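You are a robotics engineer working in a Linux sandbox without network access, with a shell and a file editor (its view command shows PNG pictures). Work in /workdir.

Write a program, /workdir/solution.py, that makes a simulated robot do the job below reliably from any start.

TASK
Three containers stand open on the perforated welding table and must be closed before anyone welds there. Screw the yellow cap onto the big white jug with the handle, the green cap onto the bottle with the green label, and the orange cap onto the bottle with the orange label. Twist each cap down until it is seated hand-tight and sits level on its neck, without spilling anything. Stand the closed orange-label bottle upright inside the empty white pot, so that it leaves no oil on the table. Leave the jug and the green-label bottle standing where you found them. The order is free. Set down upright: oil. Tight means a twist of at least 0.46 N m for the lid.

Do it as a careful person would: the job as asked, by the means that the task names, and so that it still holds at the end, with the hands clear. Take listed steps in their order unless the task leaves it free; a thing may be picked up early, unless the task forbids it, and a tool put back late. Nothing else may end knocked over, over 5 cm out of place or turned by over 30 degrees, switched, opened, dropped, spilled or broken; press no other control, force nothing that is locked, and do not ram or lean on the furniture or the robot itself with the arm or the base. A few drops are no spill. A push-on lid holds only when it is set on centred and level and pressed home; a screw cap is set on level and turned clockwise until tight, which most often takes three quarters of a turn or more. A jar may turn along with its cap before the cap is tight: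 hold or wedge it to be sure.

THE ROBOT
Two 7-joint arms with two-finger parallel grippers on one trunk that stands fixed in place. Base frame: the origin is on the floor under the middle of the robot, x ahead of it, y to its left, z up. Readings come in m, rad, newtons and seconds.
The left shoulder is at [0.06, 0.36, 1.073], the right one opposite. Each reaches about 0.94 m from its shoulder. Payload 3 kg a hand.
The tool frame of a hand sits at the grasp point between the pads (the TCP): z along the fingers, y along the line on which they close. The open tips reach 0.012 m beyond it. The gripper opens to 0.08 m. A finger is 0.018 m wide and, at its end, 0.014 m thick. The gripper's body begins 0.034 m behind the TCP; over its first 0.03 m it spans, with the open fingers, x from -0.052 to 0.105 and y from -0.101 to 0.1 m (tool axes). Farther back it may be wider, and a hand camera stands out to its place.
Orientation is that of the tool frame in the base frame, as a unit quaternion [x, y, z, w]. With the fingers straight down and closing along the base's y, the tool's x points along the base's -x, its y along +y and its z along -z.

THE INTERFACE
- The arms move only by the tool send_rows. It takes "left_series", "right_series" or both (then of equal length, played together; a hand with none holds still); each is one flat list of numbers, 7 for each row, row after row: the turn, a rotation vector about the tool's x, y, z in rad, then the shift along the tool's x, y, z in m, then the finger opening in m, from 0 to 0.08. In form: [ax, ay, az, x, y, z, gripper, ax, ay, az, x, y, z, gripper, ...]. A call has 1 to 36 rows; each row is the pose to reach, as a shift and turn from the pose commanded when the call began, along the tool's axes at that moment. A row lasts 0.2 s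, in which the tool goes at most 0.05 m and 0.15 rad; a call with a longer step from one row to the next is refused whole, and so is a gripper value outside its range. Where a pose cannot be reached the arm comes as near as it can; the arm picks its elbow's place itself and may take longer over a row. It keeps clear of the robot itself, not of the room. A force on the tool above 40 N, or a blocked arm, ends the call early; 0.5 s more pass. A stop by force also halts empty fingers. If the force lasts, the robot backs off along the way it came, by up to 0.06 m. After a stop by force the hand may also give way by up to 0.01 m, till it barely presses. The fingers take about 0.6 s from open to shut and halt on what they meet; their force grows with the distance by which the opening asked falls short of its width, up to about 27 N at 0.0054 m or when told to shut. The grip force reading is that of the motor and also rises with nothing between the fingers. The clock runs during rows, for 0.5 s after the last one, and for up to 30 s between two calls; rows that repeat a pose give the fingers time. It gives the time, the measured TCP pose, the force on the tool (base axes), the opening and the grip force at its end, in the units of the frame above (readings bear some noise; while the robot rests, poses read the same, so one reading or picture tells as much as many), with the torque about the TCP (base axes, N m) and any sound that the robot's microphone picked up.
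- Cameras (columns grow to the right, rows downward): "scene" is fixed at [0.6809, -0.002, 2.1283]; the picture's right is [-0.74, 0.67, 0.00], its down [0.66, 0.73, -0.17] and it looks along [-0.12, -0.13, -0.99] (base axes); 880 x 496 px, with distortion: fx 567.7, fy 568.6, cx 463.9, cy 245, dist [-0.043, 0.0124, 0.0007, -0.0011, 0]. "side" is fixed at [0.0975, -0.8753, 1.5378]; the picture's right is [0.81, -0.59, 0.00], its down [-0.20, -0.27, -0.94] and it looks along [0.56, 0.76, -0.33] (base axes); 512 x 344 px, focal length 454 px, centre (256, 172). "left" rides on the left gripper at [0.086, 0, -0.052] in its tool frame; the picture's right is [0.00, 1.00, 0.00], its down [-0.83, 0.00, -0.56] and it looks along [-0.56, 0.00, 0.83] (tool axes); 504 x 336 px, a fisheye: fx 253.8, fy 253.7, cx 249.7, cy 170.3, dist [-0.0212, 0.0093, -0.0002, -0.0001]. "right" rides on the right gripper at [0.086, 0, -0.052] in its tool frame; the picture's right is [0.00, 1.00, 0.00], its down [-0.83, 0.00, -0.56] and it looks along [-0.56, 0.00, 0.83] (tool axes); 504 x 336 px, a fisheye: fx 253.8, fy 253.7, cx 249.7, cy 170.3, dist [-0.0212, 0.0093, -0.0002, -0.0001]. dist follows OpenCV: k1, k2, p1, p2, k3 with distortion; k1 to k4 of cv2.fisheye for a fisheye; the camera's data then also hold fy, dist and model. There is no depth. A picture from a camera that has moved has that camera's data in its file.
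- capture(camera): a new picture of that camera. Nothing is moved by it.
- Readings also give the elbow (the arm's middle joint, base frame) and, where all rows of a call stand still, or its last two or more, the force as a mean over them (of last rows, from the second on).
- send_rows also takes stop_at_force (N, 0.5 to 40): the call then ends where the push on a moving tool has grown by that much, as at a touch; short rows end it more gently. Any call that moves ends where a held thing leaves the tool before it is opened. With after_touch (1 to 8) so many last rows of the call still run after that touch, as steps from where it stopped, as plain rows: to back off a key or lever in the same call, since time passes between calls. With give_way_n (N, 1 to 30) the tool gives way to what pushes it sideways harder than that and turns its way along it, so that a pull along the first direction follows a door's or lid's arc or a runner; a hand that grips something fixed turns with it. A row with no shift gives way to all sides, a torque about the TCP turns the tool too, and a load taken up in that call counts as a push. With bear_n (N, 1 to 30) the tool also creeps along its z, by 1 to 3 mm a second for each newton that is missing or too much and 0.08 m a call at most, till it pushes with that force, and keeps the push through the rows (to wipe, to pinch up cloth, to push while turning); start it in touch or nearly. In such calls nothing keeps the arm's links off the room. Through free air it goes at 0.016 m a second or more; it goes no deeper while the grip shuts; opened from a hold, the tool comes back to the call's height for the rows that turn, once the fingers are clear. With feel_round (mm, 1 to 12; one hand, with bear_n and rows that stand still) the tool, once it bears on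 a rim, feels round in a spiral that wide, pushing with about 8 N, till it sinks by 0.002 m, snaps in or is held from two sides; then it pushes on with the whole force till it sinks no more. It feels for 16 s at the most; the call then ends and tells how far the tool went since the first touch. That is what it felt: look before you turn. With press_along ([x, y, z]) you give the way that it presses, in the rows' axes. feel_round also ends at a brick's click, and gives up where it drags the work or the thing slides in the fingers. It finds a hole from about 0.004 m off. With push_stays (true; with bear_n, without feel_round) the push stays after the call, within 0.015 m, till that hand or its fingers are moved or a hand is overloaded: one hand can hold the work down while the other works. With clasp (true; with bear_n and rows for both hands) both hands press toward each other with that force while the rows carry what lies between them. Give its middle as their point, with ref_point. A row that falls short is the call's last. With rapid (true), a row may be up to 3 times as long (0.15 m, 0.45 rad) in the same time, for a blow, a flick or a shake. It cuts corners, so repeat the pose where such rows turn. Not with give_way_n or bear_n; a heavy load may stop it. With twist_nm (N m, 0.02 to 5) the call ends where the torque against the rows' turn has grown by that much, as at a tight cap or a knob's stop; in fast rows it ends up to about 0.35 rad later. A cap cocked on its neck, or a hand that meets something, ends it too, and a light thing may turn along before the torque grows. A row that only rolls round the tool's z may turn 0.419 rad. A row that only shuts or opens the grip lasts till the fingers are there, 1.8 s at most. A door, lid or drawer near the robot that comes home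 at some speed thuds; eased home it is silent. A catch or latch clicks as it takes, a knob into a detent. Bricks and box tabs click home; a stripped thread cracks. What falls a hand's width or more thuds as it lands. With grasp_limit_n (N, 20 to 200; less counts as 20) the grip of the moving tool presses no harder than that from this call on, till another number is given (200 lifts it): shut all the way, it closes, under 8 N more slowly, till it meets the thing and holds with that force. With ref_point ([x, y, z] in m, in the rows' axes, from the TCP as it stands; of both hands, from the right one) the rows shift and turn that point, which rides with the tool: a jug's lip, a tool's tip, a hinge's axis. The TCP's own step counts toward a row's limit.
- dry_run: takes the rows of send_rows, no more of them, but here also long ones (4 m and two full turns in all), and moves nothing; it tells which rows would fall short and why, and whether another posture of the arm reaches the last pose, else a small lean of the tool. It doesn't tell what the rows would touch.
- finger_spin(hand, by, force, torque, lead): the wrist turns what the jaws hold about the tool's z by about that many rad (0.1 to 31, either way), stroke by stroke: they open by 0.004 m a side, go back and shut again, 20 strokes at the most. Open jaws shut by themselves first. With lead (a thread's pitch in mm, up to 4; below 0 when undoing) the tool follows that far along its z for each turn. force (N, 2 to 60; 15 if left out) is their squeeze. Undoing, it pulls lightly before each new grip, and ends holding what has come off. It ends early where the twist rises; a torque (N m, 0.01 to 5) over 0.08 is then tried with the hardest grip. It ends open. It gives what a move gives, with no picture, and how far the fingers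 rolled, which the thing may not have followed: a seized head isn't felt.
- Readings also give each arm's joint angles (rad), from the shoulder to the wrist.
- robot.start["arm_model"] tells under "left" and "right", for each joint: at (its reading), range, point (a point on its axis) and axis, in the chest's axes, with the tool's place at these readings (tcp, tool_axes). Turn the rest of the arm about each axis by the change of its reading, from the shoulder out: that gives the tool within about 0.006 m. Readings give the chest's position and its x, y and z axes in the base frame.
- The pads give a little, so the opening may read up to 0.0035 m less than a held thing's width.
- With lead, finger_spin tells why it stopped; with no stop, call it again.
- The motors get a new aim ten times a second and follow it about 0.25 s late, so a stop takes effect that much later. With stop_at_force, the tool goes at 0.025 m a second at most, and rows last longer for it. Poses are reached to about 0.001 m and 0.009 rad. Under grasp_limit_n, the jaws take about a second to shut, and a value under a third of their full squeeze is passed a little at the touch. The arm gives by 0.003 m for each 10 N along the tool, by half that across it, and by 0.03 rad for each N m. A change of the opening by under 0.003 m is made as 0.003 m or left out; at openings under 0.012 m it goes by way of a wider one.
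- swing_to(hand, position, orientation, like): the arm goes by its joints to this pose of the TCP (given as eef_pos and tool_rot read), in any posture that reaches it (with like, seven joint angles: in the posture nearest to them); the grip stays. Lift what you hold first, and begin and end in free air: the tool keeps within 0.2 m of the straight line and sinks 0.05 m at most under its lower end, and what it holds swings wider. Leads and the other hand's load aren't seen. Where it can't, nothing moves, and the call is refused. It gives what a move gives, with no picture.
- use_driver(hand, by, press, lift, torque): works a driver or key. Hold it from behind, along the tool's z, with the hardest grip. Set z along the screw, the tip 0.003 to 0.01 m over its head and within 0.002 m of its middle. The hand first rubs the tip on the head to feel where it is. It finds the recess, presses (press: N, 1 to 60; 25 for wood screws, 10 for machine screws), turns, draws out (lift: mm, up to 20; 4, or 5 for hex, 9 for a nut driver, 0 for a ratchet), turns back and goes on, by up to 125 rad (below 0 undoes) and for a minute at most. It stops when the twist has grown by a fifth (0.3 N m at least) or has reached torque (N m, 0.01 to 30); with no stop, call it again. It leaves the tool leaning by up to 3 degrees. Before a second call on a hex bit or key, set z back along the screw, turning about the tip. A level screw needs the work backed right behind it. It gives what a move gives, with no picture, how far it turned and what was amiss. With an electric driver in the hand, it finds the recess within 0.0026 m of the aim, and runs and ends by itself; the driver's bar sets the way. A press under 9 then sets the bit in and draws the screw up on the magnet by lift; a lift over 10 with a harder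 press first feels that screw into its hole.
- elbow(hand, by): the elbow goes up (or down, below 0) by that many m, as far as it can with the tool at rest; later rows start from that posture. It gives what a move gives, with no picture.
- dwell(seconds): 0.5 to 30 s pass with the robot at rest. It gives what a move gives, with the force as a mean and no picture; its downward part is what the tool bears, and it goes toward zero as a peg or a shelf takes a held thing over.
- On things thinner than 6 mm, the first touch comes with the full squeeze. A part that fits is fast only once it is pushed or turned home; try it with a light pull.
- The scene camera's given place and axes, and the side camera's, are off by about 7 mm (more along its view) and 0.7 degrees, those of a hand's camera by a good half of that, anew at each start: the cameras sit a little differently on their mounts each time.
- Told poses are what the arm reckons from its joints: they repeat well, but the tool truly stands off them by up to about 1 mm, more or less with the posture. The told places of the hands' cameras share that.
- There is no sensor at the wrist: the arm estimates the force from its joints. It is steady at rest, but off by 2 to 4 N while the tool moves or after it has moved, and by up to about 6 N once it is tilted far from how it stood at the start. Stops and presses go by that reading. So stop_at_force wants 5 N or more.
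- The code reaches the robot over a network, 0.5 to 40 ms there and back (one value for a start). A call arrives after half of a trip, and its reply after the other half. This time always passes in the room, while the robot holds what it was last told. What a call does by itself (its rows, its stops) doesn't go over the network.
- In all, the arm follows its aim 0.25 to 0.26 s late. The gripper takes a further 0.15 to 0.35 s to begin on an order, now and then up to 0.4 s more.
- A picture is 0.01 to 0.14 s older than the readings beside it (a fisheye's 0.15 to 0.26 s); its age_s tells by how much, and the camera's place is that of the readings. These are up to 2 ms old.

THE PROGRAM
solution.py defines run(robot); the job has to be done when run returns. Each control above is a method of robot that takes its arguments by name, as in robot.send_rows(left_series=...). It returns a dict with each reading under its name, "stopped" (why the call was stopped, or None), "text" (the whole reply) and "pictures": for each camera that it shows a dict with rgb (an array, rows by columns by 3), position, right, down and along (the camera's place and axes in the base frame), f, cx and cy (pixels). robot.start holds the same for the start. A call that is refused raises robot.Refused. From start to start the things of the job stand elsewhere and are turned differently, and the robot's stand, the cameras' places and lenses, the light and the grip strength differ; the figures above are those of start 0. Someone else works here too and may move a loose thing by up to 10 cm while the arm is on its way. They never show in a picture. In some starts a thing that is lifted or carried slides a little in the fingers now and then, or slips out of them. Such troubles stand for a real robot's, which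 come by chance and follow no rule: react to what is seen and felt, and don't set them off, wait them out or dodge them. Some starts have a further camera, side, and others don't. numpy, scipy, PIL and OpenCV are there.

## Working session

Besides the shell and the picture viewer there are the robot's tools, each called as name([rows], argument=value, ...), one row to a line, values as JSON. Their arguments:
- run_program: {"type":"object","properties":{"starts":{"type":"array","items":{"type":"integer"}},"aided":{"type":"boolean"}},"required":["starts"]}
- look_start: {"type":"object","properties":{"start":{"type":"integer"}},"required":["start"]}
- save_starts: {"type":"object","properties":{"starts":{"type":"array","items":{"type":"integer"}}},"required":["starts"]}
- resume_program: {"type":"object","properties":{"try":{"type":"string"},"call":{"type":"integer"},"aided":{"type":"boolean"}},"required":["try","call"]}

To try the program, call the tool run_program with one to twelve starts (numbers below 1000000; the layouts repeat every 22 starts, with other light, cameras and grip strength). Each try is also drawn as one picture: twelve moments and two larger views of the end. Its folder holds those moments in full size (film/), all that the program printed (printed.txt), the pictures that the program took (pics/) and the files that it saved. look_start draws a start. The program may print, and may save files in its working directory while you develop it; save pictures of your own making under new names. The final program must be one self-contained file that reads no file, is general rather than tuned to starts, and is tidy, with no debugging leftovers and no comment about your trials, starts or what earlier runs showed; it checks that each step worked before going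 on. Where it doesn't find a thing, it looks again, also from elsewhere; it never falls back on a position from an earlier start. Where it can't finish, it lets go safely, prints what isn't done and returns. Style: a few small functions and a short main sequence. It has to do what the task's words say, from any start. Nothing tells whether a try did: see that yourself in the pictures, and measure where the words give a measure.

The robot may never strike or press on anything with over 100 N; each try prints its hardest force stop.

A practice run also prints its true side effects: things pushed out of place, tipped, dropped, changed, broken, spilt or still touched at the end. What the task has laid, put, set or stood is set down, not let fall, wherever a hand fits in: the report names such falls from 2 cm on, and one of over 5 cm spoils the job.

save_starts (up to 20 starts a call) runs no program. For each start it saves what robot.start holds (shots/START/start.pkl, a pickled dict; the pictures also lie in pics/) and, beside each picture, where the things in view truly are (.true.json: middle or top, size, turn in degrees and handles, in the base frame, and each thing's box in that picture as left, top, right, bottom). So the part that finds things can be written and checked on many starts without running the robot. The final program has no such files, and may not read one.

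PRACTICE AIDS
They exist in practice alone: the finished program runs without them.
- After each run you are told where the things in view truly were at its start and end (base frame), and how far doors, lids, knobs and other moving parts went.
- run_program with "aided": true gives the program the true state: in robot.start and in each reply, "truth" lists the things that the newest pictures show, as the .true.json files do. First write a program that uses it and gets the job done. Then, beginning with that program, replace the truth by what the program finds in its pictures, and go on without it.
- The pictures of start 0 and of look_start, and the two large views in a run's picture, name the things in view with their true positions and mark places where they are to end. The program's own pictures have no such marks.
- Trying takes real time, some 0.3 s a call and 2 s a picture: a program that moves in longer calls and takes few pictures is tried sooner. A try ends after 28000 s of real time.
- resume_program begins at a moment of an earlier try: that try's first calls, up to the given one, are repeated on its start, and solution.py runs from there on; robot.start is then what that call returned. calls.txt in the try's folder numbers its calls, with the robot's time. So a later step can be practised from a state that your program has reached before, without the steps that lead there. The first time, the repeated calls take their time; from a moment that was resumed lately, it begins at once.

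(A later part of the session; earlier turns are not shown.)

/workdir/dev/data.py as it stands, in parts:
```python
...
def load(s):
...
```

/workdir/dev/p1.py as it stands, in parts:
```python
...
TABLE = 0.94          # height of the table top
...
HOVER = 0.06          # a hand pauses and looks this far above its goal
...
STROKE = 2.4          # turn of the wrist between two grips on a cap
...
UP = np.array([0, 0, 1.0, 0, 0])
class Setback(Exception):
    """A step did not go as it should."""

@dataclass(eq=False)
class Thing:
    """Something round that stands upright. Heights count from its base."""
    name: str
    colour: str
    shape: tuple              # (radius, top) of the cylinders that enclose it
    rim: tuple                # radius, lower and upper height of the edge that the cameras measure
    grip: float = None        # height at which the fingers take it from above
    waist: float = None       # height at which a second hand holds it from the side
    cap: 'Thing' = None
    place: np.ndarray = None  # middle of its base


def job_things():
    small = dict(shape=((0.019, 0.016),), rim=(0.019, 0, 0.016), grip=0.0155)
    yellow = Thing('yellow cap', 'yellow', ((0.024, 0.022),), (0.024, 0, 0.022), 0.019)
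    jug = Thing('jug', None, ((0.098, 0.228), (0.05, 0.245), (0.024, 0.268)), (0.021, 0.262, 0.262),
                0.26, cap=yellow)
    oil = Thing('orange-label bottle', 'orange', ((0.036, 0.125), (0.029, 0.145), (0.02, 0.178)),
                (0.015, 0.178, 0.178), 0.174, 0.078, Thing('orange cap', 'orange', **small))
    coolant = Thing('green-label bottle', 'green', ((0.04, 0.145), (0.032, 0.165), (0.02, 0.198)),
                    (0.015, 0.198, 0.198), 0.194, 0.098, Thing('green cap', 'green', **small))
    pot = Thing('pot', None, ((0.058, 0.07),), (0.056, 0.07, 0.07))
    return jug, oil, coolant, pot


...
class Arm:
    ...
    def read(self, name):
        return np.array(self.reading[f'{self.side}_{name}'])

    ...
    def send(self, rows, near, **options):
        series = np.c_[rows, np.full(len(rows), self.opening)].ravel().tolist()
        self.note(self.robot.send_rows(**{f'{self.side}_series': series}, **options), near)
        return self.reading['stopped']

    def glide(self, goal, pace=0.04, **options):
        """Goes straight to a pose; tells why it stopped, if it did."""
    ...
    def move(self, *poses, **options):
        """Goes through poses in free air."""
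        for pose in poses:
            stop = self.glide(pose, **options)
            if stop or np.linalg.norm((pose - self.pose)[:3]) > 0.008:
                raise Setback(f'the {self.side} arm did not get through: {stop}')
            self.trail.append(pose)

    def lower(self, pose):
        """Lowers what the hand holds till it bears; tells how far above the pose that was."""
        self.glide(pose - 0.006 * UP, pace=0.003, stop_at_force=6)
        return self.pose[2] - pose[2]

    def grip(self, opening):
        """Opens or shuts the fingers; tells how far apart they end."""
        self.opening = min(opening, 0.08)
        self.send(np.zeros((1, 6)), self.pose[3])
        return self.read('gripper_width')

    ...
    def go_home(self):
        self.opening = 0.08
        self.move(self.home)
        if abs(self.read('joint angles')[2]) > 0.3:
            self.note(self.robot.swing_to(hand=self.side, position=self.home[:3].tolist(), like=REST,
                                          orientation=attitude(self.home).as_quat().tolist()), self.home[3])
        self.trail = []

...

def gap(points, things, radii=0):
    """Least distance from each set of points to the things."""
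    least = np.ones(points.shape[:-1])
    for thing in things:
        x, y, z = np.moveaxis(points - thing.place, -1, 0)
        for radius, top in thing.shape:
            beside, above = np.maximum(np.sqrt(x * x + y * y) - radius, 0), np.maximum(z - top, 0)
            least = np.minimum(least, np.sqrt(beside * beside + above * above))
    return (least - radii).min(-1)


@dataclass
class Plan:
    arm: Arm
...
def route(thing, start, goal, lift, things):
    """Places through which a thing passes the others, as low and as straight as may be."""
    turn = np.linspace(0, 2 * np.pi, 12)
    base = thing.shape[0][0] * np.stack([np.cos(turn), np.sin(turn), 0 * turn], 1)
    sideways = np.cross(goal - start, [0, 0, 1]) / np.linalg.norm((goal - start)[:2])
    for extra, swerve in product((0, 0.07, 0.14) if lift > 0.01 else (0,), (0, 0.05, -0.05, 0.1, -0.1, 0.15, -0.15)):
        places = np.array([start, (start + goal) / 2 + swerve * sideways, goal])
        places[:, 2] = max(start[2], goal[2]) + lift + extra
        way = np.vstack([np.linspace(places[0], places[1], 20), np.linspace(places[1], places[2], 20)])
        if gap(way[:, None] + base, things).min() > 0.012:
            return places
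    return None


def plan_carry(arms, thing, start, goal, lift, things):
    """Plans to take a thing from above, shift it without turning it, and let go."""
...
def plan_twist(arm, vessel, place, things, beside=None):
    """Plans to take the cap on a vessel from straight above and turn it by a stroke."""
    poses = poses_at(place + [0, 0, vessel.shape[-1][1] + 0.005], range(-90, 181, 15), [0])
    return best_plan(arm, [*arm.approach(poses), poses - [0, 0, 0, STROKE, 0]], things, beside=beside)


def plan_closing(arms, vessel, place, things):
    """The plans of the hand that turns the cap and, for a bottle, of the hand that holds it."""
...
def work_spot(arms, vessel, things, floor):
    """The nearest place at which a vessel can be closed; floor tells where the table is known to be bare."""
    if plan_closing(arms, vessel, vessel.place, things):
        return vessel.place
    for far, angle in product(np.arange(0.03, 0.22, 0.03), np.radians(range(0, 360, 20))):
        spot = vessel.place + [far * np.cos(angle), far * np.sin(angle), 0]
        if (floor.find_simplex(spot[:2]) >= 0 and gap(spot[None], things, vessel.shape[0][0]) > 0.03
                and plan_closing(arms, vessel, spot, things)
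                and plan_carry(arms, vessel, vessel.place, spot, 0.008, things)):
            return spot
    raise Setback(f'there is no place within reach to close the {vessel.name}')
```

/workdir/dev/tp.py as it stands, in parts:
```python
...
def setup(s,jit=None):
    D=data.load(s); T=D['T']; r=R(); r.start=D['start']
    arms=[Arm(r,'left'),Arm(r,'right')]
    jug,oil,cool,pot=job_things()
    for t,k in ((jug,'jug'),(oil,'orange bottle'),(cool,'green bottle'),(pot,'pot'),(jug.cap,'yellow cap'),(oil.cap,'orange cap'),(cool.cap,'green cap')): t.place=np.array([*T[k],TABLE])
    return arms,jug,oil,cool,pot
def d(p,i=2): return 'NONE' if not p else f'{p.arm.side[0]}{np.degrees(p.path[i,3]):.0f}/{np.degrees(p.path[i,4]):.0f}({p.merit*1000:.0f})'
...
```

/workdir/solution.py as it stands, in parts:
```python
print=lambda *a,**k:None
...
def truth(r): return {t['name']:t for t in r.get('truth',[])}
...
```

```bash
cd /workdir/dev; python3 - <<'E'
s=open('p1.py').read()
s=s.replace('''    shape: tuple              # (radius, top) of the cylinders that enclose it
''','''    shape: tuple              # its layers: radius, top and, if it is a box, half the flat length and width
''').replace('''    place: np.ndarray = None  # middle of its base
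''','''    place: np.ndarray = None  # middle of its base
    yaw: float = 0
''').replace('"""Something round that stands upright.','"""Something that stands upright.')
s=s.replace("((0.098, 0.228), (0.05, 0.245), (0.024, 0.268))","((0.015, 0.228, 0.07, 0.044), (0.05, 0.245), (0.024, 0.268))")
a=s.index('def gap'); b=s.index('@dataclass\nclass Plan')
s=s[:a]+'''def gap(points, things, radii=0):
    """Least distance from each set of points to the things."""
    least = np.ones(points.shape[:-1])
    for thing in things:
        x, y, z = np.moveaxis(np.abs((points - thing.place) @ Rotation.from_euler('z', thing.yaw).as_matrix()), -1, 0)
        for radius, top, *flats in thing.shape:
            length, width = flats or (0, 0)
            out = np.sqrt(np.maximum(x - length, 0) ** 2 + np.maximum(y - width, 0) ** 2)
            least = np.minimum(least, np.sqrt(np.maximum(out - radius, 0) ** 2 + np.maximum(z - top, 0) ** 2))
    return (least - radii).min(-1)


'''+s[b:]
open('p1.py','w').write(s)
E
python3 - <<'E'
import re
s=open('/workdir/dev/p1.py').read()
# signed height: only x and y are mirrored
s=s.replace('''        x, y, z = np.moveaxis(np.abs((points - thing.place) @ Rotation.from_euler('z', thing.yaw).as_matrix()), -1, 0)
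''','''        x, y, z = np.moveaxis((points - thing.place) @ Rotation.from_euler('z', thing.yaw).as_matrix(), -1, 0)
''').replace("np.maximum(x - length, 0) ** 2 + np.maximum(y - width, 0) ** 2","np.maximum(abs(x) - length, 0) ** 2 + np.maximum(abs(y) - width, 0) ** 2")
s=s.replace('''    yaw: float = 0
''','''    yaw: float = 0

    @property
    def radius(self):
        radius, _, *flats = self.shape[0]
        return radius + np.linalg.norm(flats)

    @property
    def height(self):
        return self.shape[-1][1]
''').replace("thing.shape[0][0]","thing.radius").replace("vessel.shape[0][0]","vessel.radius").replace("vessel.shape[-1][1]","vessel.height")
open('/workdir/dev/p1.py','w').write(s)
t=open('/workdir/dev/tp.py').read().replace("    return arms,jug","    jug.yaw=T['jugyaw']\n    return arms,jug")
open('/workdir/dev/tp.py','w').write(t)
E
python3 tp.py 1 16 13
cat > p3a.py <<'E'


# ---------------------------------------------------------------- steps

class Bench:
    def __init__(self, robot):
        self.robot=robot
        self.arms = [Arm(robot, 'left'), Arm(robot, 'right')]
        self.jug, self.oil, self.coolant, self.pot = job_things()
        self.vessels = [self.jug, self.oil, self.coolant]
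        self.things = [*self.vessels, self.pot, *(v.cap for v in self.vessels)]
        self.log=[]; self.truth={}

    def others(self, *some):
        return [t for t in self.things if t not in some]

    def snap(self, cam, tag, arm=None):
        r=self.robot.capture(camera=cam)
        self.log.append(dict(tag=tag,cam=cam,pic=r['pictures'][cam],truth=r.get('truth'),read={k:v for k,v in (arm.reading.items() if arm else []) if k.startswith(cam)}))
        self.now={}
        for t in r.get('truth') or []:
            k={'grease remover jug':self.jug,'coolant concentrate bottle':self.coolant,'gear oil bottle':self.oil,'drip pot':self.pot}.get(t['name'])
            c=np.array(t.get('centre',t.get('top')))
            if t['name']=='lid':
                if max(t['size'][:2])>0.044: k=self.jug.cap
                elif self.oil.cap.place is not None: k=min((self.oil.cap,self.coolant.cap),key=lambda q:np.linalg.norm((q.place-c)[:2]))
                if arm and arm.taken_at is not None and np.linalg.norm(c-arm.pose[:3])<0.03: k=self.held
            if k is None: continue
            p=c-[0,0,k.height/2] if k is not self.pot else np.array([*c[:2],TABLE])
            self.truth[k]=self.now[k]=(p,np.radians(t.get('yaw',0)),t)
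        return r

    def survey(self):
        for arm in self.arms: arm.go_home()
        self.snap('scene','home')
        for arm in self.arms:
            s=arm.sign
            self.snap(arm.side,'home',arm)
            for p in ([0.52,0.42*s,1.39,-1.4*s,-0.3],[0.52,0.24*s,1.37,-0.2*s,-0.2],[0.52,0.02*s,1.33,1.2*s,-0.45]):
                arm.move(np.array(p)); self.snap(arm.side,'survey',arm)
            arm.go_home()
        for k,(p,y,t) in self.truth.items(): k.place=p; k.yaw=y if k is self.jug else 0
        if self.oil.cap.place is None:
            self.oil.cap.place=np.array([*(self.jug.cap.place[:2]+[0.01,0.12]),TABLE]); self.coolant.cap.place=self.oil.cap.place+[0,0.12,0]

    def sight(self, arm, thing):
        self.snap(arm.side,'sight '+thing.name,arm)
        if thing not in self.now: print('  not in truth',thing.name); return np.zeros(5)
        shift=self.now[thing][0]-thing.place; shift[2]=0
        if np.linalg.norm(shift)>0.015: print('  MOVED',thing.name,shift); raise Setback('moved')
        thing.place=thing.place+shift
        return np.array([*shift,0,0])

    def inhand(self, arm, thing, tag):
        self.snap(arm.side,'hand '+tag+' '+thing.name,arm)
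        if thing in self.now:
            p,y,t=self.now[thing]; d=Rotation.from_euler('z',-arm.pose[3]).apply(p+[0,0,thing.grip]-arm.pose[:3])
            print('  inhand',tag,np.round(d*1000,1),{k:v for k,v in t.items() if k not in('name','centre','size','box','yaw')},arm.read('gripper_width'))


def withdraw(arm):
    """Goes back the way it came, and puts back what it still holds."""
    for pose in arm.trail[::-1]:
        if pose is arm.taken_at:
            arm.glide(pose + 0.012 * UP)
            arm.lower(pose)
            arm.grip(arm.opening_before)
            arm.taken_at = None
        else:
            arm.glide(pose)
    arm.go_home()


def carry(bench, thing, goal, lift, receiver=None):
    plan = plan_carry(bench.arms, thing, thing.place, goal, lift, bench.others(thing))
    if not plan:
        raise Setback(f'there is no free way to carry the {thing.name}')
    arm, (gate, hover, take, up, via, over, put, away, leave) = plan.arm, plan.path
    print('carry',thing.name,arm.side,np.round(np.degrees(take[3:])))
    width = 2 * (thing.cap if thing.cap and thing.cap not in bench.things else thing).rim[0]
    arm.opening = arm.opening_before = width + 0.02
    arm.move(gate, hover)
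    shift = bench.sight(arm, thing)
    take = take + shift
    arm.move(take + 0.028 * UP)
    arm.move(take, stop_at_force=8)
    arm.take(width)
    arm.taken_at = take; bench.held=thing
    bench.inhand(arm,thing,'taken')
    arm.move(up + shift); bench.inhand(arm,thing,'up')
    arm.move(via, over); bench.inhand(arm,thing,'over')
    put = put - 0.02 * UP + (bench.sight(arm, receiver) if receiver else 0)
    arm.move(put + min(lift, 0.018) * UP)
    high=arm.lower(put); print('  lowered',round(high*1000,1),arm.read('contact_force'),np.round((arm.pose-put)[:2]*1000,1))
    if high > 0.004:
        raise Setback(f'the {thing.name} did not come down all the way')
    thing.place = np.array([*arm.pose[:2], goal[2]])
    bench.inhand(arm,thing,'down')
    arm.grip(width + 0.014)
    arm.taken_at, arm.trail = None, [leave]
    arm.move(put + 0.025 * UP, away); bench.sight(arm,thing)
    arm.move(leave); arm.go_home()


def twist(arm, angle, pace, push, torque):
    """Presses and turns clockwise, at most by angle and up to torque; tells how far, and if the torque was met."""
    before = arm.pose[3]
    rows = np.zeros((int(angle / pace), 6))
    rows[:, 2] = np.linspace(pace, angle, len(rows))
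    arm.send(np.zeros((4, 6)), before, bear_n=push)
    stop = arm.send(rows, before - angle, bear_n=push, twist_nm=torque)
    print('  twist',round(np.degrees(before-arm.pose[3])),torque,(stop or '')[:60],arm.read('contact_force'),arm.read('wrist_torque'),'z',round(arm.pose[2],4),arm.read('gripper_width'))
    turned=before - arm.pose[3]
    arm.send([[0, 0, 0, 0, 0, -0.0004 * push]], arm.pose[3])
    return turned, bool(stop)


def tighten(bench, vessel):
    cap=vessel.cap
    turn, hold = plan_closing(bench.arms, vessel, vessel.place, bench.others(vessel, cap))
    print('tighten',vessel.name,turn.arm.side,np.round(np.degrees(turn.path[2,3])),hold and np.round(np.degrees(hold.path[2,3])))
    if hold:
        gate, hover, pose = hold.path
        hold.arm.move(gate, hover)
        pose = pose + bench.sight(hold.arm, cap)
        hold.arm.move(pose + 0.125 * UP, pose + 0.06*UP, pace=0.02)
        hold.arm.move(pose, stop_at_force=8)
        print('  hold',hold.arm.grip(0),hold.arm.read('contact_force'),hold.arm.read('joint angles'),np.round(hold.posture,2))
    arm, (gate, hover, pose, _) = turn.arm, turn.path
    width=2*cap.radius
    arm.opening = width + 0.012
    arm.move(gate, hover)
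    bench.sight(arm, cap)
    pose = np.array([*cap.place + [0, 0, cap.grip - 0.002], *pose[3:]])
    arm.move(pose + 0.028 * UP)
    arm.move(pose, stop_at_force=8)
    def rel():
        bench.snap(arm.side,'twisted '+vessel.name,arm)
        if cap in bench.now and vessel in bench.now:
            a,b=bench.now[cap],bench.now[vessel]; print('     rel',round(np.degrees(b[1]-a[1])%360,1),'vessel',round(np.degrees(b[1]),1),np.round((a[0]-b[0])*1000,1),np.round(b[0],4))
    rel()
    def stroke(*a):
        arm.take(width); r=twist(arm,*a); arm.grip(width+0.012); rel()
        arm.glide(pose+0.003*UP); arm.glide(pose); return r
    for _ in range(4):
        if stroke(STROKE,0.1,8,0.25)[1]: break
    for tq in TORQUES:
        stroke(0.6,0.03,8 if hold else 22,tq)
    arm.move(pose+0.028*UP,hover,gate); arm.go_home()
    if hold:
        hold.arm.grip(0.08); hold.arm.trail.pop(); withdraw(hold.arm)
    bench.things.remove(cap)

TORQUES=[0.7]
def run(robot):
    import pickle,traceback
    bench=Bench(robot)
    try:
        bench.survey()
        floor=Delaunay([t.place[:2] for t in bench.things])
        for v in bench.vessels:
            home=v.place.copy()
            spot=work_spot(bench.arms,v,bench.others(v),floor)
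            moved=spot is not v.place
            if moved: carry(bench,v,spot,0.008)
            carry(bench,v.cap,v.place+[0,0,v.height+0.0064-v.cap.height],HOVER,v)
            tighten(bench,v)
            if v is bench.oil: carry(bench,v,bench.pot.place+[0,0,0.004],0.085,bench.pot)
            elif moved: carry(bench,v,home,0.008)
    except Exception:
        print(traceback.format_exc()[-700:]); bench.snap('scene','fail')
        for a in bench.arms: bench.snap(a.side,'fail',a); print(a.reading['text'][:300])
    pickle.dump(dict(log=bench.log,start={k:v for k,v in robot.start.items() if k!='pictures'}),open('log.pkl','wb'))
E
cat p1.py p3a.py > ../solution.py
```

```text
 1  | c:NONE t:r135/0(26) | c:r0/12(-1) t:r60/0(17) h:l-165/-90(9) pot:l-20/12(18) | c:l-80/-24(-11) t:l90/0(27) h:r-75/-90(18) 2s
16  | c:r-40/24(-13) t:r150/0(28) | mv[-2  3] r20/0(20) c:r80/0(8) t:l45/0(3) h:r150/-90(6) pot:l-60/0(28) | c:r60/0(9) t:l90/0(18) h:r165/-90(18) 4s
13  | c:r0/12(6) t:r135/0(29) | c:r40/0(9) t:r165/0(25) h:l-135/-90(16) pot:l0/0(29) | mv[-3  0] l0/0(27) c:l-20/0(10) t:l90/0(26) h:r-90/-90(13) 4s
```

run_program(starts=[0], aided=true)

```text
start 0: the program ran to its end; ended at 233 s after 180 calls; force stops 0; side effects: none; picture: runs/013_start0/film.png
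truly, at the start (base frame, m): grease remover jug middle [0.629, -0.417, 1.074], turned 46.0 degrees; coolant concentrate bottle middle [0.649, -0.023, 1.039], turned -102.0 degrees; gear oil bottle middle [0.766, -0.036, 1.029], turned -153.0 degrees; drip pot top [0.667, 0.196, 0.944], turned -113.0 degrees; lid middle [0.55, 0.0, 0.948], turned -90.0 degrees
truly, at the end (base frame, m): grease remover jug middle [0.63, -0.416, 1.074], turned 46.0 degrees; coolant concentrate bottle middle [0.647, -0.024, 1.039], turned -102.0 degrees; gear oil bottle middle [0.668, 0.196, 1.033], turned -152.0 degrees; lid middle [0.55, 0.0, 0.948], turned -90.0 degrees; drip pot middle [0.667, 0.196, 0.975], turned -113.0 degrees; lid middle [0.668, 0.196, 1.12], turned -136.0 degrees; tacked weld coupon middle [0.866, 0.002, 0.943], turned -90.0 degrees; steel plate middle [0.846, -0.228, 0.944], turned -86.0 degrees; tig torch middle [0.884, 0.246, 0.952], turned -90.0 degrees
.956]} 0.0367
  inhand up [-0.1  0.8  0.2] {'tilt': 0, 'foot_top_z': [1.169, 1.185]} 0.0367
  inhand over [-0.2  0.7  0.6] {'tilt': 1, 'foot_top_z': [1.169, 1.185]} 0.0367
  lowered -0.3 [ 0.4 -0.5  0.4] [0.1 0. ]
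  inhand down [-0.1  0.   0.9] {'tilt': 0, 'foot_top_z': [1.108, 1.125]} 0.0367
tighten orange-label bottle right 150.0 -165.0
  hold 0.0694 [1.1 1.9 3.2] [ 0.801  0.691  0.154  1.597 -1.904  1.335 -0.845] [ 0.67  0.71  0.33  1.6  -1.98  1.41 -0.86]
     rel 298.0 vessel -152.0 [  0.   0. 169.] [ 0.652 -0.134  0.94 ]
  twist 11 0.25 stopped in row 3 (right hand): the torque grew by the amount [-0.2  0.2 -0.7] [ 0.03 -0.01  0.2 ] z 1.1215 0.0367
     rel 308.0 vessel -152.0 [ -2.  -1. 168.] [ 0.652 -0.134  0.941]
  twist 34 0.7  [ 0.1 -3.1  8.2] [0.09 0.3  0.38] z 1.1216 0.0367
     rel 343.0 vessel -152.0 [  0.   0. 168.] [ 0.652 -0.134  0.94 ]
carry orange-label bottle left [-40.  12.]
  inhand taken [ 0.8  0.3 87.3] {'tilt': 0, 'foot_top_z': [1.108, 1.124]} 0.0375
  inhand up [-0.2  0.1 88. ] {'tilt': 0, 'foot_top_z': [1.268, 1.284]} 0.0375
  inhand over [-0.2  0.4 88.1] {'tilt': 0, 'foot_top_z': [1.268, 1.284]} 0.0375
  lowered -0.7 [-0.8  2.2 -0.4] [ 0.9 -0.3]
  inhand down [-0.1  0.3 87.7] {'tilt': 0, 'foot_top_z': [1.112, 1.128]} 0.0375
carry green cap right [20.  0.]
  MOVED green cap [0.118 0.196 0.   ]
Traceback (most recent call last):
  File "solution.py", line 482, in run
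    carry(bench,v.cap,v.place+[0,0,v.height+0.0064-v.cap.height],HOVER,v)
    ~~~~~^^^^^^^^^^^^^^^^^^^^^^^^^^^^^^^^^^^^^^^^^^^^^^^^^^^^^^^^^^^^^^^^
  File "solution.py", line 399, in carry
    shift = bench.sight(arm, thing)
  File "solution.py", line 366, in sight
    if np.linalg.norm(shift)>0.015: print('  MOVED',thing.name,shift); raise Setback('moved')
                                                                       ^^^^^^^^^^^^^^^^^^^^^^
<run_path>.Setback: moved

time_s: 228.1
left_eef_pos: [0.3602, 0.33, 1.399]
left_tool_rot: [0.175, 0.982, -0.012, 0.063]
left_contact_force: [0.5, 0.3, -0.2]
left_wrist_torque: [-0.09, 0.02, -0.07]
left_gripper_width: 0.0799
left_grasp_force: 0.0
left_joint angles: [0.021, -0.679, 0.024, 1.857, 0.058, 1.843, -0.293]
left_elb
time_s: 233.2
left_eef_pos: [0.3595, 0.3302, 1.3995]
left_tool_rot: [0.176, 0.982, -0.012, 0.061]
left_contact_force: [-0.1, 0.3, 2.4]
left_wrist_torque: [-0.19, 0.01, -0.1]
left_gripper_width: 0.0799
left_grasp_force: 0.1
left_joint angles: [0.021, -0.677, 0.024, 1.854, 0.058, 1.847, -0.293]
left_e
```

```bash
cd /workdir; cat runs/013_start0/printed.txt | cut -c1-200 | head -50; ls runs/013_start0
```

```text
carry yellow cap right [0. 0.]
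  inhand taken [-0.2  0.1  1.1] {'tilt': 0, 'foot_top_z': [0.94, 0.962]} 0.047
  inhand up [0.3 0.5 0.9] {'tilt': 0, 'foot_top_z': [1.254, 1.276]} 0.047
  inhand over [-0.4  0.1  1.1] {'tilt': 0, 'foot_top_z': [1.253, 1.275]} 0.047
  lowered -1.0 [ 0.3  0.5 -0.3] [ 1.1 -0.1]
  inhand down [-0.1  0.1  1.6] {'tilt': 0, 'foot_top_z': [1.192, 1.215]} 0.047
tighten jug right 120.0 None
     rel 135.0 vessel 46.0 [  0.   0. 252.] [ 0.63  -0.416  0.94 ]
  twist 74 0.25 stopped in row 13 (right hand): the torque grew by the amoun [-2.7 -0.2  0.7] [ 0.02 -0.19  0.23] z 1.209 0.0467
     rel 209.0 vessel 46.0 [  0.   0. 252.] [ 0.63  -0.416  0.94 ]
  twist 34 0.7  [-0.6  0.7 24. ] [-0.17  0.08  0.29] z 1.2093 0.0462
     rel 243.0 vessel 46.0 [  0.   0. 251.] [ 0.63  -0.416  0.94 ]
carry orange-label bottle right [140. -12.]
  inhand taken [ 0.3  0.5 -0.2] {'tilt': 1, 'foot_top_z': [0.94, 1.119]} 0.0316
  inhand up [-0.1  0.4 -0.1] {'tilt': 0, 'foot_top_z': [0.948, 1.127]} 0.0316
  inhand over [-0.1  0.  -0.2] {'tilt': 1, 'foot_top_z': [0.947, 1.126]} 0.0316
  lowered -0.2 [-0.1 -0.4 -3.5] [ 0.5 -0.7]
  inhand down [-0.2 -0.3  0.2] {'tilt': 0, 'foot_top_z': [0.94, 1.119]} 0.0316
carry orange cap right [20.  0.]
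  inhand taken [0.  0.1 0.8] {'tilt': 0, 'foot_top_z': [0.94, 0.956]} 0.0367
  inhand up [-0.1  0.8  0.2] {'tilt': 0, 'foot_top_z': [1.169, 1.185]} 0.0367
  inhand over [-0.2  0.7  0.6] {'tilt': 1, 'foot_top_z': [1.169, 1.185]} 0.0367
  lowered -0.3 [ 0.4 -0.5  0.4] [0.1 0. ]
  inhand down [-0.1  0.   0.9] {'tilt': 0, 'foot_top_z': [1.108, 1.125]} 0.0367
tighten orange-label bottle right 150.0 -165.0
  hold 0.0694 [1.1 1.9 3.2] [ 0.801  0.691  0.154  1.597 -1.904  1.335 -0.845] [ 0.67  0.71  0.33  1.6  -1.98  1.41 -0.86]
     rel 298.0 vessel -152.0 [  0.   0. 169.] [ 0.652 -0.134  0.94 ]
  twist 11 0.25 stopped in row 3 (right hand): the torque grew by the amount [-0.2  0.2 -0.7] [ 0.03 -0.01  0.2 ] z 1.1215 0.0367
     rel 308.0 vessel -152.0 [ -2.  -1. 168.] [ 0.652 -0.134  0.941]
  twist 34 0.7  [ 0.1 -3.1  8.2] [0.09 0.3  0.38] z 1.1216 0.0367
     rel 343.0 vessel -152.0 [  0.   0. 168.] [ 0.652 -0.134  0.94 ]
carry orange-label bottle left [-40.  12.]
  inhand taken [ 0.8  0.3 87.3] {'tilt': 0, 'foot_top_z': [1.108, 1.124]} 0.0375
  inhand up [-0.2  0.1 88. ] {'tilt': 0, 'foot_top_z': [1.268, 1.284]} 0.0375
  inhand over [-0.2  0.4 88.1] {'tilt': 0, 'foot_top_z': [1.268, 1.284]} 0.0375
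  lowered -0.7 [-0.8  2.2 -0.4] [ 0.9 -0.3]
  inhand down [-0.1  0.3 87.7] {'tilt': 0, 'foot_top_z': [1.112, 1.128]} 0.0375
carry green cap right [20.  0.]
  MOVED green cap [0.118 0.196 0.   ]
Traceback (most recent call last):
  File "solution.py", line 482, in run
    carry(bench,v.cap,v.place+[0,0,v.height+0.0064-v.cap.height],HOVER,v)
    ~~~~~^^^^^^^^^^^^^^^^^^^^^^^^^^^^^^^^^^^^^^^^^^^^^^^^^^^^^^^^^^^^^^^^
  File "solution.py", line 399, in carry
    shift = bench.sight(arm, thing)
  File "solution.py", line 366, in sight
    if np.linalg.norm(shift)>0.015: print('  MOVED',thing.name,shift); raise Setback('moved')
                                                                       ^^^^^^^^^^^^^^^^^^^^^^
<run_path>.Setback: moved

calls.txt
film
film.png
log.pkl
pics
printed.txt
solution.py
```

View /workdir/runs/013_start0/film.png

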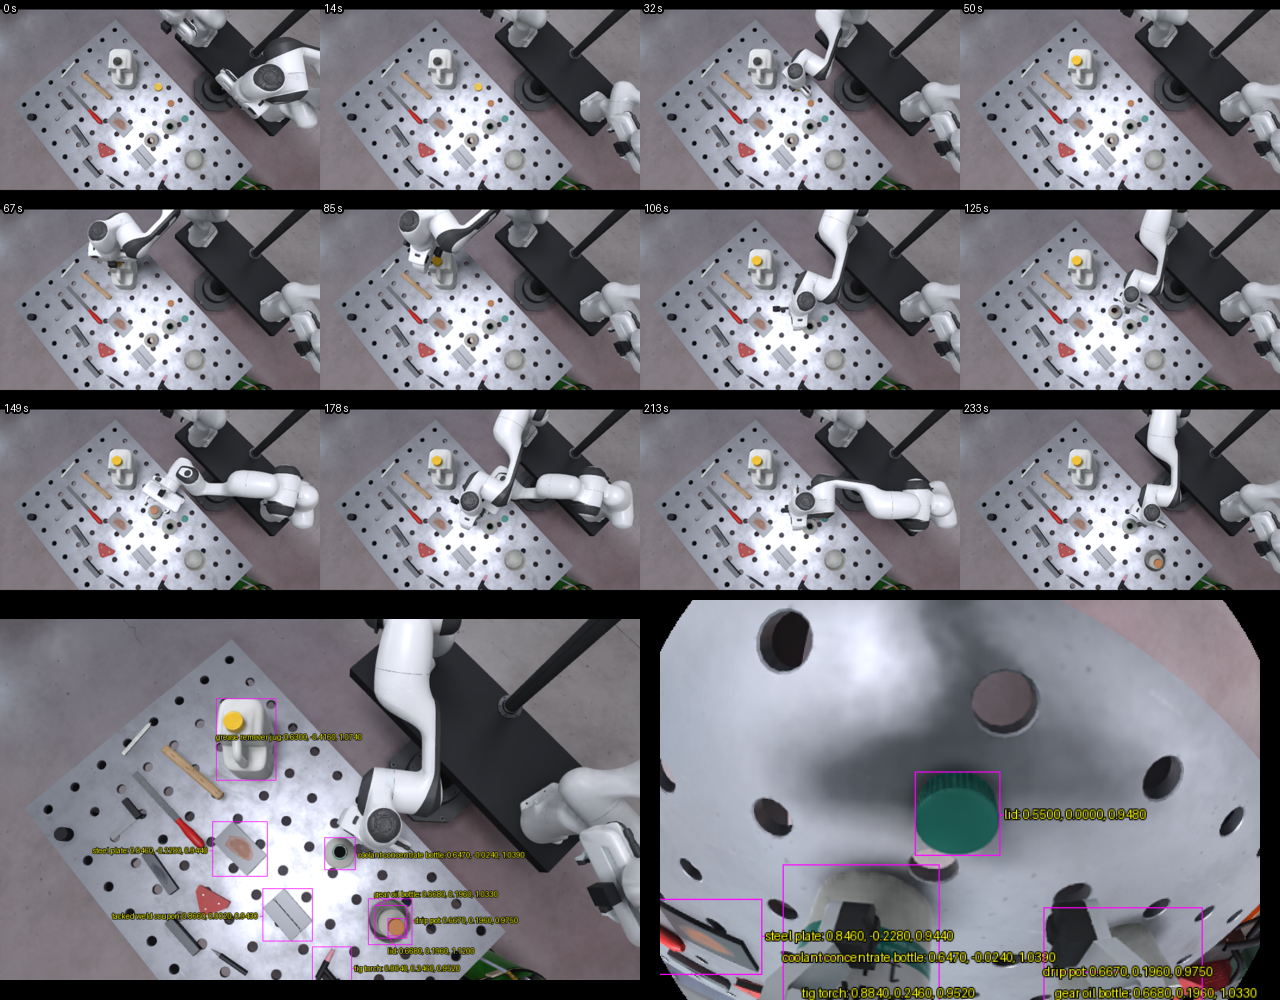

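```bash
cd /workdir; python3 - <<'E'
import pickle
D=pickle.load(open('runs/013_start0/log.pkl','rb'))
for i,l in enumerate(D['log']):
    c=[t['centre'] for t in l['truth'] if t['name'].startswith('coolant')]
    print(i,l['tag'],c, end=' | ')
E
echo; sed -n 108,142p runs/013_start0/calls.txt | cut -c1-150
```

```text
0 home [[0.649, -0.023, 1.039]] | 1 home [[0.649, -0.023, 1.039]] | 2 survey [[0.649, -0.023, 1.039]] | 3 survey [[0.649, -0.023, 1.039]] | 4 survey [[0.649, -0.023, 1.039]] | 5 home [[0.649, -0.023, 1.039]] | 6 survey [[0.649, -0.023, 1.039]] | 7 survey [[0.649, -0.023, 1.039]] | 8 survey [[0.649, -0.023, 1.039]] | 9 sight yellow cap [[0.649, -0.023, 1.039]] | 10 hand taken yellow cap [[0.649, -0.023, 1.039]] | 11 hand up yellow cap [[0.649, -0.023, 1.039]] | 12 hand over yellow cap [[0.649, -0.023, 1.039]] | 13 sight jug [[0.649, -0.023, 1.039]] | 14 hand down yellow cap [[0.649, -0.023, 1.039]] | 15 sight yellow cap [[0.649, -0.023, 1.039]] | 16 sight yellow cap [[0.649, -0.023, 1.039]] | 17 twisted jug [[0.649, -0.023, 1.039]] | 18 twisted jug [[0.649, -0.023, 1.039]] | 19 twisted jug [[0.649, -0.023, 1.039]] | 20 sight orange-label bottle [[0.649, -0.023, 1.039]] | 21 hand taken orange-label bottle [[0.649, -0.023, 1.039]] | 22 hand up orange-label bottle [[0.649, -0.023, 1.039]] | 23 hand over orange-label bottle [[0.649, -0.023, 1.039]] | 24 hand down orange-label bottle [[0.649, -0.023, 1.039]] | 25 sight orange-label bottle [[0.649, -0.023, 1.039]] | 26 sight orange cap [[0.649, -0.023, 1.039]] | 27 hand taken orange cap [[0.649, -0.023, 1.039]] | 28 hand up orange cap [[0.649, -0.023, 1.039]] | 29 hand over orange cap [[0.649, -0.023, 1.039]] | 30 sight orange-label bottle [[0.649, -0.023, 1.039]] | 31 hand down orange cap [[0.649, -0.023, 1.039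]] | 32 sight orange cap [[0.649, -0.023, 1.039]] | 33 sight orange cap [[0.649, -0.023, 1.039]] | 34 sight orange cap [[0.649, -0.023, 1.039]] | 35 twisted orange-label bottle [[0.649, -0.023, 1.039]] | 36 twisted orange-label bottle [[0.649, -0.023, 1.039]] | 37 twisted orange-label bottle [[0.649, -0.023, 1.039]] | 38 sight orange-label bottle [[0.649, -0.023, 1.039]] | 39 hand taken orange-label bottle [[0.649, -0.023, 1.039]] | 40 hand up orange-label bottle [[0.649, -0.023, 1.039]] | 41 hand over orange-label bottle [[0.647, -0.024, 1.039]] | 42 sight pot [[0.647, -0.024, 1.039]] | 43 hand down orange-label bottle [[0.647, -0.024, 1.039]] | 44 sight orange-label bottle [[0.647, -0.024, 1.039]] | 45 sight green cap [[0.647, -0.024, 1.039]] | 46 fail [[0.647, -0.024, 1.039]] | 47 fail [[0.647, -0.024, 1.039]] | 48 fail [[0.647, -0.024, 1.039]] | 
108 137.0 s send_rows
109 137.0 s capture
110 138.2 s send_rows
111 140.7 s send_rows
112 143.9 s send_rows
113 146.8 s send_rows
114 147.9 s send_rows
115 148.0 s capture
116 149.1 s send_rows
117 150.4 s send_rows
118 153.4 s send_rows
119 155.0 s send_rows
120 159.3 s send_rows
121 160.4 s send_rows
122 160.5 s capture
123 161.2 s send_rows
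124 162.9 s send_rows
125 162.9 s capture
126 164.6 s send_rows
127 165.9 s send_rows
128 167.1 s send_rows
129 167.8 s send_rows
130 169.2 s send_rows
131 169.2 s capture
132 170.2 s send_rows
133 170.9 s send_rows
134 172.6 s send_rows
135 173.9 s send_rows
136 178.4 s send_rows
137 179.2 s send_rows
138 180.3 s send_rows
139 180.3 s capture
140 181.9 s send_rows
141 182.6 s send_rows
142 183.4 s send_rows
```

```bash
cd /workdir/dev; cat > e9.py <<'E'
def run(robot):
    r=robot.dwell(seconds=0.5)
    h='right'
    def S(rows,g,**kw):
        return robot.send_rows(**{h+'_series':np.c_[rows,np.full(len(rows),g)].ravel().tolist()},**kw)
    def rel():
        T=robot.capture(camera=h)['truth']
        b=[t for t in T if t['name'].startswith('gear')][0]; l=[t for t in T if t['name']=='lid' and np.hypot(*(np.array(t['centre'])-b['centre'])[:2])<0.02][0]
        return f"rel {(b['yaw']-l['yaw']-298)%360} b {b['yaw']} {b['centre']} z {l['foot_top_z']} tilt {l['tilt']}"
    def P(tag,r,t=False):
        print(tag,'q7',r[h+'_joint angles'][6],'F',r[h+'_contact_force'],'Tz',r[h+'_wrist_torque'][2],'hold',r['left_wrist_torque'][2],'z',r[h+'_eef_pos'][2],(r['stopped'] or '')[:20],rel() if t else '')
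    def roll(a,pace,g,**kw):
        n=max(1,int(round(abs(a)/pace))); rows=np.zeros((n,6)); rows[:,2]=np.linspace(a/n,a,n); return S(rows,g,**kw)
    P('start',r,1)
    P('air+',roll(0.2,0.1,0.05)); P('air+',roll(0.2,0.1,0.05)); P('air-',roll(-0.2,0.1,0.05)); P('air-',roll(-0.2,0.1,0.05))
    for tw in (0.05,0.1,0.15,0.2,0.25):
        q=r[h+'_joint angles'][6]
        a=roll(0.5,0.03,0.05,twist_nm=tw); P(f'air tw {tw}',a); P('back',roll(q-a[h+'_joint angles'][6],0.1,0.05))
    for tw in (0.05,0.1,0.15):
        roll(0.1,0.05,0.05)
        a=roll(0.5,0.03,0.05,twist_nm=tw); P(f'air primed tw {tw}',a); P('back',roll(q-a[h+'_joint angles'][6],0.1,0.05))
    for k in range(2):
        P('grip',S(np.zeros((1,6)),0))
        P('bear',S(np.zeros((12,6)),0,bear_n=8))
        for i in range(4): P('turn',roll(0.45,0.1,0,bear_n=8),i==3)
        P('unload',S([[0,0,0,0,0,-0.003]],0)); P('open',S(np.zeros((1,6)),0.05),1); a=roll(-1.8,0.13,0.05); P('back',a)
        S([[0,0,0,0,0,a[h+'_eef_pos'][2]-1.1215]],0.05)
    P('grip',S(np.zeros((1,6)),0))
    for i in range(24): P('fine',roll(0.09,0.03,0),1)
    P('open',S(np.zeros((1,6)),0.05),1)
E
(echo "import numpy as np"; cat e9.py) > ../solution.py
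```

```text
(no output)
```

resume_program(try="013_start0", call=125, aided=true)

```text
start 0: the program ran to its end; ended at 274 s after 100 calls; force stops 0; side effects: way oil is still touched; picture: runs/014_start0/film.png
truly, at the start (base frame, m): grease remover jug middle [0.629, -0.417, 1.074], turned 46.0 degrees; coolant concentrate bottle middle [0.649, -0.023, 1.039], turned -102.0 degrees; gear oil bottle middle [0.766, -0.036, 1.029], turned -153.0 degrees; drip pot top [0.667, 0.196, 0.944], turned -113.0 degrees; lid middle [0.55, 0.0, 0.948], turned -90.0 degrees
truly, at the end (base frame, m): grease remover jug middle [0.63, -0.416, 1.074], turned 46.0 degrees; coolant concentrate bottle middle [0.649, -0.023, 1.039], turned -102.0 degrees; gear oil bottle middle [0.653, -0.133, 1.029], turned -152.0 degrees; drip pot top [0.667, 0.196, 0.944], turned -113.0 degrees; lid middle [0.652, -0.133, 1.114], turned 1.0 degrees; lid middle [0.55, 0.0, 0.948], turned -90.0 degrees; steel plate middle [0.846, -0.228, 0.944], turned -86.0 degrees; tacked weld coupon middle [0.866, 0.002, 0.943], turned -90.0 degrees; lid middle [0.63, -0.416, 1.202], turned 163.0 degrees; drip pot middle [0.667, 0.196, 0.975], turned -113.0 degrees; welding magnet middle [1.008, -0.167, 0.948], turned -70.0 degrees; hand file middle [0.928, -0.454, 0.949], turned -87.0 degrees; steel wire brush middle [0.804, -0.483, 0.959], turned -82.0 degrees; centre punch middle [1.067, -0.013, 0.946], turned -75.0 degrees
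0 [0.652, -0.134, 1.029] z [1.106, 1.122] tilt 0
fine q7 -1.623 F [-1.3, 0.8, -0.4] Tz 0.43 hold -0.3 z 1.1206  rel 241.0 b -152.0 [0.653, -0.134, 1.029] z [1.106, 1.122] tilt 0
fine q7 -1.532 F [-0.8, 0.0, -0.8] Tz 0.56 hold -0.51 z 1.1203  rel 247.0 b -152.0 [0.653, -0.134, 1.029] z [1.106, 1.122] tilt 0
fine q7 -1.456 F [-1.6, 0.6, -1.6] Tz 0.37 hold -0.61 z 1.1203  rel 251.0 b -152.0 [0.653, -0.134, 1.029] z [1.106, 1.122] tilt 0
fine q7 -1.37 F [-0.4, -0.3, -1.1] Tz 0.76 hold -0.75 z 1.1206  rel 255.0 b -153.0 [0.653, -0.134, 1.03] z [1.106, 1.122] tilt 0
fine q7 -1.278 F [-0.4, 1.3, -1.3] Tz 0.86 hold -0.5 z 1.1202  rel 256.0 b -153.0 [0.653, -0.134, 1.029] z [1.106, 1.122] tilt 0
fine q7 -1.189 F [1.2, 1.6, -1.0] Tz 0.96 hold -0.71 z 1.1202  rel 260.0 b -153.0 [0.652, -0.134, 1.029] z [1.106, 1.122] tilt 0
fine q7 -1.108 F [-0.6, 0.3, -1.6] Tz 0.88 hold -0.73 z 1.1205  rel 263.0 b -153.0 [0.653, -0.134, 1.029] z [1.106, 1.122] tilt 0
fine q7 -1.016 F [0.1, 0.6, -1.8] Tz 1.2 hold -1.04 z 1.1204  rel 266.0 b -153.0 [0.652, -0.134, 1.029] z [1.106, 1.122] tilt 0
fine q7 -0.93 F [0.0, 0.6, -1.8] Tz 1.0 hold -0.98 z 1.1207  rel 270.0 b -153.0 [0.652, -0.134, 1.03] z [1.106, 1.122] tilt 0
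fine q7 -0.838 F [0.8, 1.5, -1.8] Tz 0.77 hold -0.93 z 1.121  rel 270.0 b -153.0 [0.652, -0.134, 1.029] z [1.106, 1.122] tilt 0
fine q7 -0.742 F [-0.6, 0.1, -0.7] Tz 0.82 hold -0.72 z 1.1209  rel 270.0 b -153.0 [0.653, -0.134, 1.029] z [1.106, 1.122] tilt 0
fine q7 -0.656 F [0.8, 0.9, -1.3] Tz 0.86 hold -0.73 z 1.1213  rel 270.0 b -153.0 [0.652, -0.134, 1.029] z [1.106, 1.122] tilt 0
fine q7 -0.567 F [-0.6, -0.1, -1.4] Tz 0.86 hold -0.58 z 1.1211  rel 269.0 b -153.0 [0.653, -0.134, 1.029] z [1.106, 1.122] tilt 0
fine q7 -0.482 F [0.3, 0.2, -0.5] Tz 1.07 hold -0.78 z 1.1213  rel 270.0 b -153.0 [0.653, -0.134, 1.029] z [1.106, 1.122] tilt 0
fine q7 -0.393 F [0.7, 0.2, -1.1] Tz 0.96 hold -0.77 z 1.1214  rel 270.0 b -153.0 [0.652, -0.134, 1.029] z [1.106, 1.122] tilt 0
fine q7 -0.3 F [-0.4, -0.2, -1.4] Tz 0.8 hold -0.68 z 1.1214  rel 270.0 b -153.0 [0.653, -0.134, 1.029] z [1.106, 1.122] tilt 0
fine q7 -0.208 F [1.5, 1.0, -1.2] Tz 0.83 hold -0.63 z 1.1215  rel 269.0 b -153.0 [0.652, -0.134, 1.029] z [1.106, 1.122] tilt 0
fine q7 -0.122 F [-3.3, -2.6, 1.7] Tz 0.81 hold -0.71 z 1.1216  rel 270.0 b -153.0 [0.653, -0.134, 1.029] z [1.105, 1.122] tilt 0
open q7 -0.106 F [0.3, 0.0, 0.0] Tz 0.21 hold -0.08 z 1.1203  rel 269.0 b -152.0 [0.653, -0.133, 1.029] z [1.105, 1.122] tilt 0
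```

```bash
cd /workdir; head -52 runs/014_start0/printed.txt | cut -c1-170
```

```text
start q7 -2.257 F [-0.7, 0.1, 0.0] Tz 0.32 hold -0.06 z 1.1219  rel 0.0 b -152.0 [0.652, -0.134, 1.029] z [1.109, 1.125] tilt 0
air+ q7 -2.063 F [0.5, -1.1, 0.6] Tz 0.27 hold -0.06 z 1.1216  
air+ q7 -1.861 F [-0.2, -0.4, -1.2] Tz 0.38 hold -0.08 z 1.1215  
air- q7 -2.059 F [-0.3, -1.1, -0.4] Tz 0.23 hold -0.07 z 1.1217  
air- q7 -2.264 F [-0.9, -0.2, -1.2] Tz 0.34 hold -0.07 z 1.1217  
air tw 0.05 q7 -1.763 F [-1.2, 0.5, -1.3] Tz 0.27 hold -0.08 z 1.1215  
back q7 -2.255 F [0.1, 0.1, -1.2] Tz 0.39 hold -0.05 z 1.1216  
air tw 0.1 q7 -1.756 F [-0.7, -1.9, -0.6] Tz 0.32 hold -0.03 z 1.1218  
back q7 -2.262 F [0.2, 0.4, -1.5] Tz 0.37 hold -0.02 z 1.1216  
air tw 0.15 q7 -1.763 F [0.0, -0.2, -1.4] Tz 0.35 hold -0.01 z 1.1219  
back q7 -2.25 F [-0.1, 0.1, -0.7] Tz 0.29 hold -0.03 z 1.1217  
air tw 0.2 q7 -1.752 F [-1.2, 0.4, -2.0] Tz 0.25 hold -0.01 z 1.1217  
back q7 -2.25 F [0.1, -0.7, -0.6] Tz 0.2 hold -0.04 z 1.1217  
air tw 0.25 q7 -1.754 F [-0.3, -0.1, -1.0] Tz 0.42 hold 0.0 z 1.1216  
back q7 -2.257 F [0.5, -0.8, -0.8] Tz 0.17 hold -0.02 z 1.1217  
air primed tw 0.05 q7 -1.986 F [0.0, -1.1, -0.5] Tz 0.39 hold -0.01 z 1.1216 stopped in row 8 (ri 
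back q7 -2.257 F [-0.4, 0.0, -1.1] Tz 0.15 hold -0.04 z 1.1216  
air primed tw 0.1 q7 -2.094 F [-0.2, -0.3, -1.5] Tz 0.14 hold -0.02 z 1.1217 stopped in row 3 (ri 
back q7 -2.26 F [-0.2, -0.2, -0.6] Tz 0.19 hold 0.0 z 1.1216  
air primed tw 0.15 q7 -2.096 F [-0.1, -0.3, -1.2] Tz 0.37 hold -0.04 z 1.1216 stopped in row 3 (ri 
back q7 -2.255 F [-0.8, -0.7, -1.3] Tz 0.27 hold -0.01 z 1.1216  
grip q7 -2.255 F [-0.3, -0.4, -1.1] Tz 0.26 hold -0.04 z 1.1215  
bear q7 -2.255 F [-2.2, -1.0, 7.3] Tz 0.27 hold 0.01 z 1.1215  
turn q7 -1.813 F [-1.1, -0.2, 9.6] Tz 0.24 hold -0.11 z 1.1212  
turn q7 -1.368 F [-0.5, 0.1, 6.7] Tz 0.09 hold -0.01 z 1.121  
turn q7 -0.923 F [-0.6, -1.7, 10.0] Tz 0.22 hold -0.14 z 1.1207  
turn q7 -0.478 F [1.3, 0.5, 6.6] Tz 0.19 hold -0.14 z 1.1205  rel 103.0 b -152.0 [0.652, -0.134, 1.029] z [1.107, 1.123] tilt 0
unload q7 -0.478 F [1.2, 0.6, 3.5] Tz 0.2 hold -0.14 z 1.1205  
open q7 -0.478 F [-0.6, -0.3, -0.3] Tz 0.26 hold -0.04 z 1.1203  rel 102.0 b -152.0 [0.652, -0.134, 1.029] z [1.107, 1.123] tilt 0
back q7 -2.25 F [0.5, 0.2, -2.1] Tz 0.36 hold -0.12 z 1.1179  
grip q7 -2.246 F [0.4, 0.5, -1.1] Tz 0.14 hold -0.08 z 1.1215  
bear q7 -2.246 F [-0.5, 0.1, 7.4] Tz 0.14 hold -0.22 z 1.1215  
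turn q7 -1.799 F [-1.8, -0.9, 9.1] Tz 0.41 hold -0.12 z 1.1212  
turn q7 -1.361 F [-1.3, -0.1, 7.4] Tz 0.47 hold -0.22 z 1.1211  
turn q7 -0.916 F [-1.6, 0.5, 8.0] Tz 0.29 hold -0.26 z 1.1208  
turn q7 -0.469 F [1.1, 0.9, 6.6] Tz 0.35 hold -0.08 z 1.1206  rel 206.0 b -152.0 [0.652, -0.134, 1.029] z [1.106, 1.122] tilt 0
unload q7 -0.469 F [0.4, -0.3, 2.6] Tz 0.39 hold -0.19 z 1.1206  
open q7 -0.466 F [-0.1, -0.4, -0.6] Tz 0.28 hold -0.17 z 1.1182  rel 205.0 b -152.0 [0.652, -0.134, 1.029] z [1.106, 1.122] tilt 0
back q7 -2.243 F [-0.3, 1.8, -0.6] Tz 0.14 hold -0.2 z 1.1187  
grip q7 -2.238 F [0.6, 1.9, -1.2] Tz 0.09 hold -0.22 z 1.1208  
fine q7 -2.152 F [1.0, 0.5, -1.3] Tz 0.34 hold -0.22 z 1.1207  rel 210.0 b -152.0 [0.652, -0.134, 1.029] z [1.106, 1.122] tilt 0
fine q7 -2.063 F [0.3, 0.6, -1.1] Tz 0.35 hold -0.24 z 1.1207  rel 216.0 b -152.0 [0.652, -0.134, 1.029] z [1.106, 1.122] tilt 0
fine q7 -1.974 F [-0.4, 0.4, -1.7] Tz 0.39 hold -0.22 z 1.1206  rel 221.0 b -152.0 [0.652, -0.134, 1.029] z [1.106, 1.122] tilt 0
fine q7 -1.883 F [-0.5, 0.1, -0.4] Tz 0.25 hold -0.23 z 1.1205  rel 226.0 b -152.0 [0.653, -0.134, 1.029] z [1.106, 1.122] tilt 0
fine q7 -1.796 F [0.0, 0.6, -1.1] Tz 0.2 hold -0.25 z 1.1204  rel 231.0 b -152.0 [0.653, -0.134, 1.029] z [1.106, 1.122] tilt 0
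fine q7 -1.707 F [0.0, 0.2, -1.0] Tz 0.5 hold -0.28 z 1.1204  rel 236.0 b -152.0 [0.652, -0.134, 1.029] z [1.106, 1.122] tilt 0
fine q7 -1.623 F [-1.3, 0.8, -0.4] Tz 0.43 hold -0.3 z 1.1206  rel 241.0 b -152.0 [0.653, -0.134, 1.029] z [1.106, 1.122] tilt 0
fine q7 -1.532 F [-0.8, 0.0, -0.8] Tz 0.56 hold -0.51 z 1.1203  rel 247.0 b -152.0 [0.653, -0.134, 1.029] z [1.106, 1.122] tilt 0
fine q7 -1.456 F [-1.6, 0.6, -1.6] Tz 0.37 hold -0.61 z 1.1203  rel 251.0 b -152.0 [0.653, -0.134, 1.029] z [1.106, 1.122] tilt 0
fine q7 -1.37 F [-0.4, -0.3, -1.1] Tz 0.76 hold -0.75 z 1.1206  rel 255.0 b -153.0 [0.653, -0.134, 1.03] z [1.106, 1.122] tilt 0
fine q7 -1.278 F [-0.4, 1.3, -1.3] Tz 0.86 hold -0.5 z 1.1202  rel 256.0 b -153.0 [0.653, -0.134, 1.029] z [1.106, 1.122] tilt 0
fine q7 -1.189 F [1.2, 1.6, -1.0] Tz 0.96 hold -0.71 z 1.1202  rel 260.0 b -153.0 [0.652, -0.134, 1.029] z [1.106, 1.122] tilt 0
```

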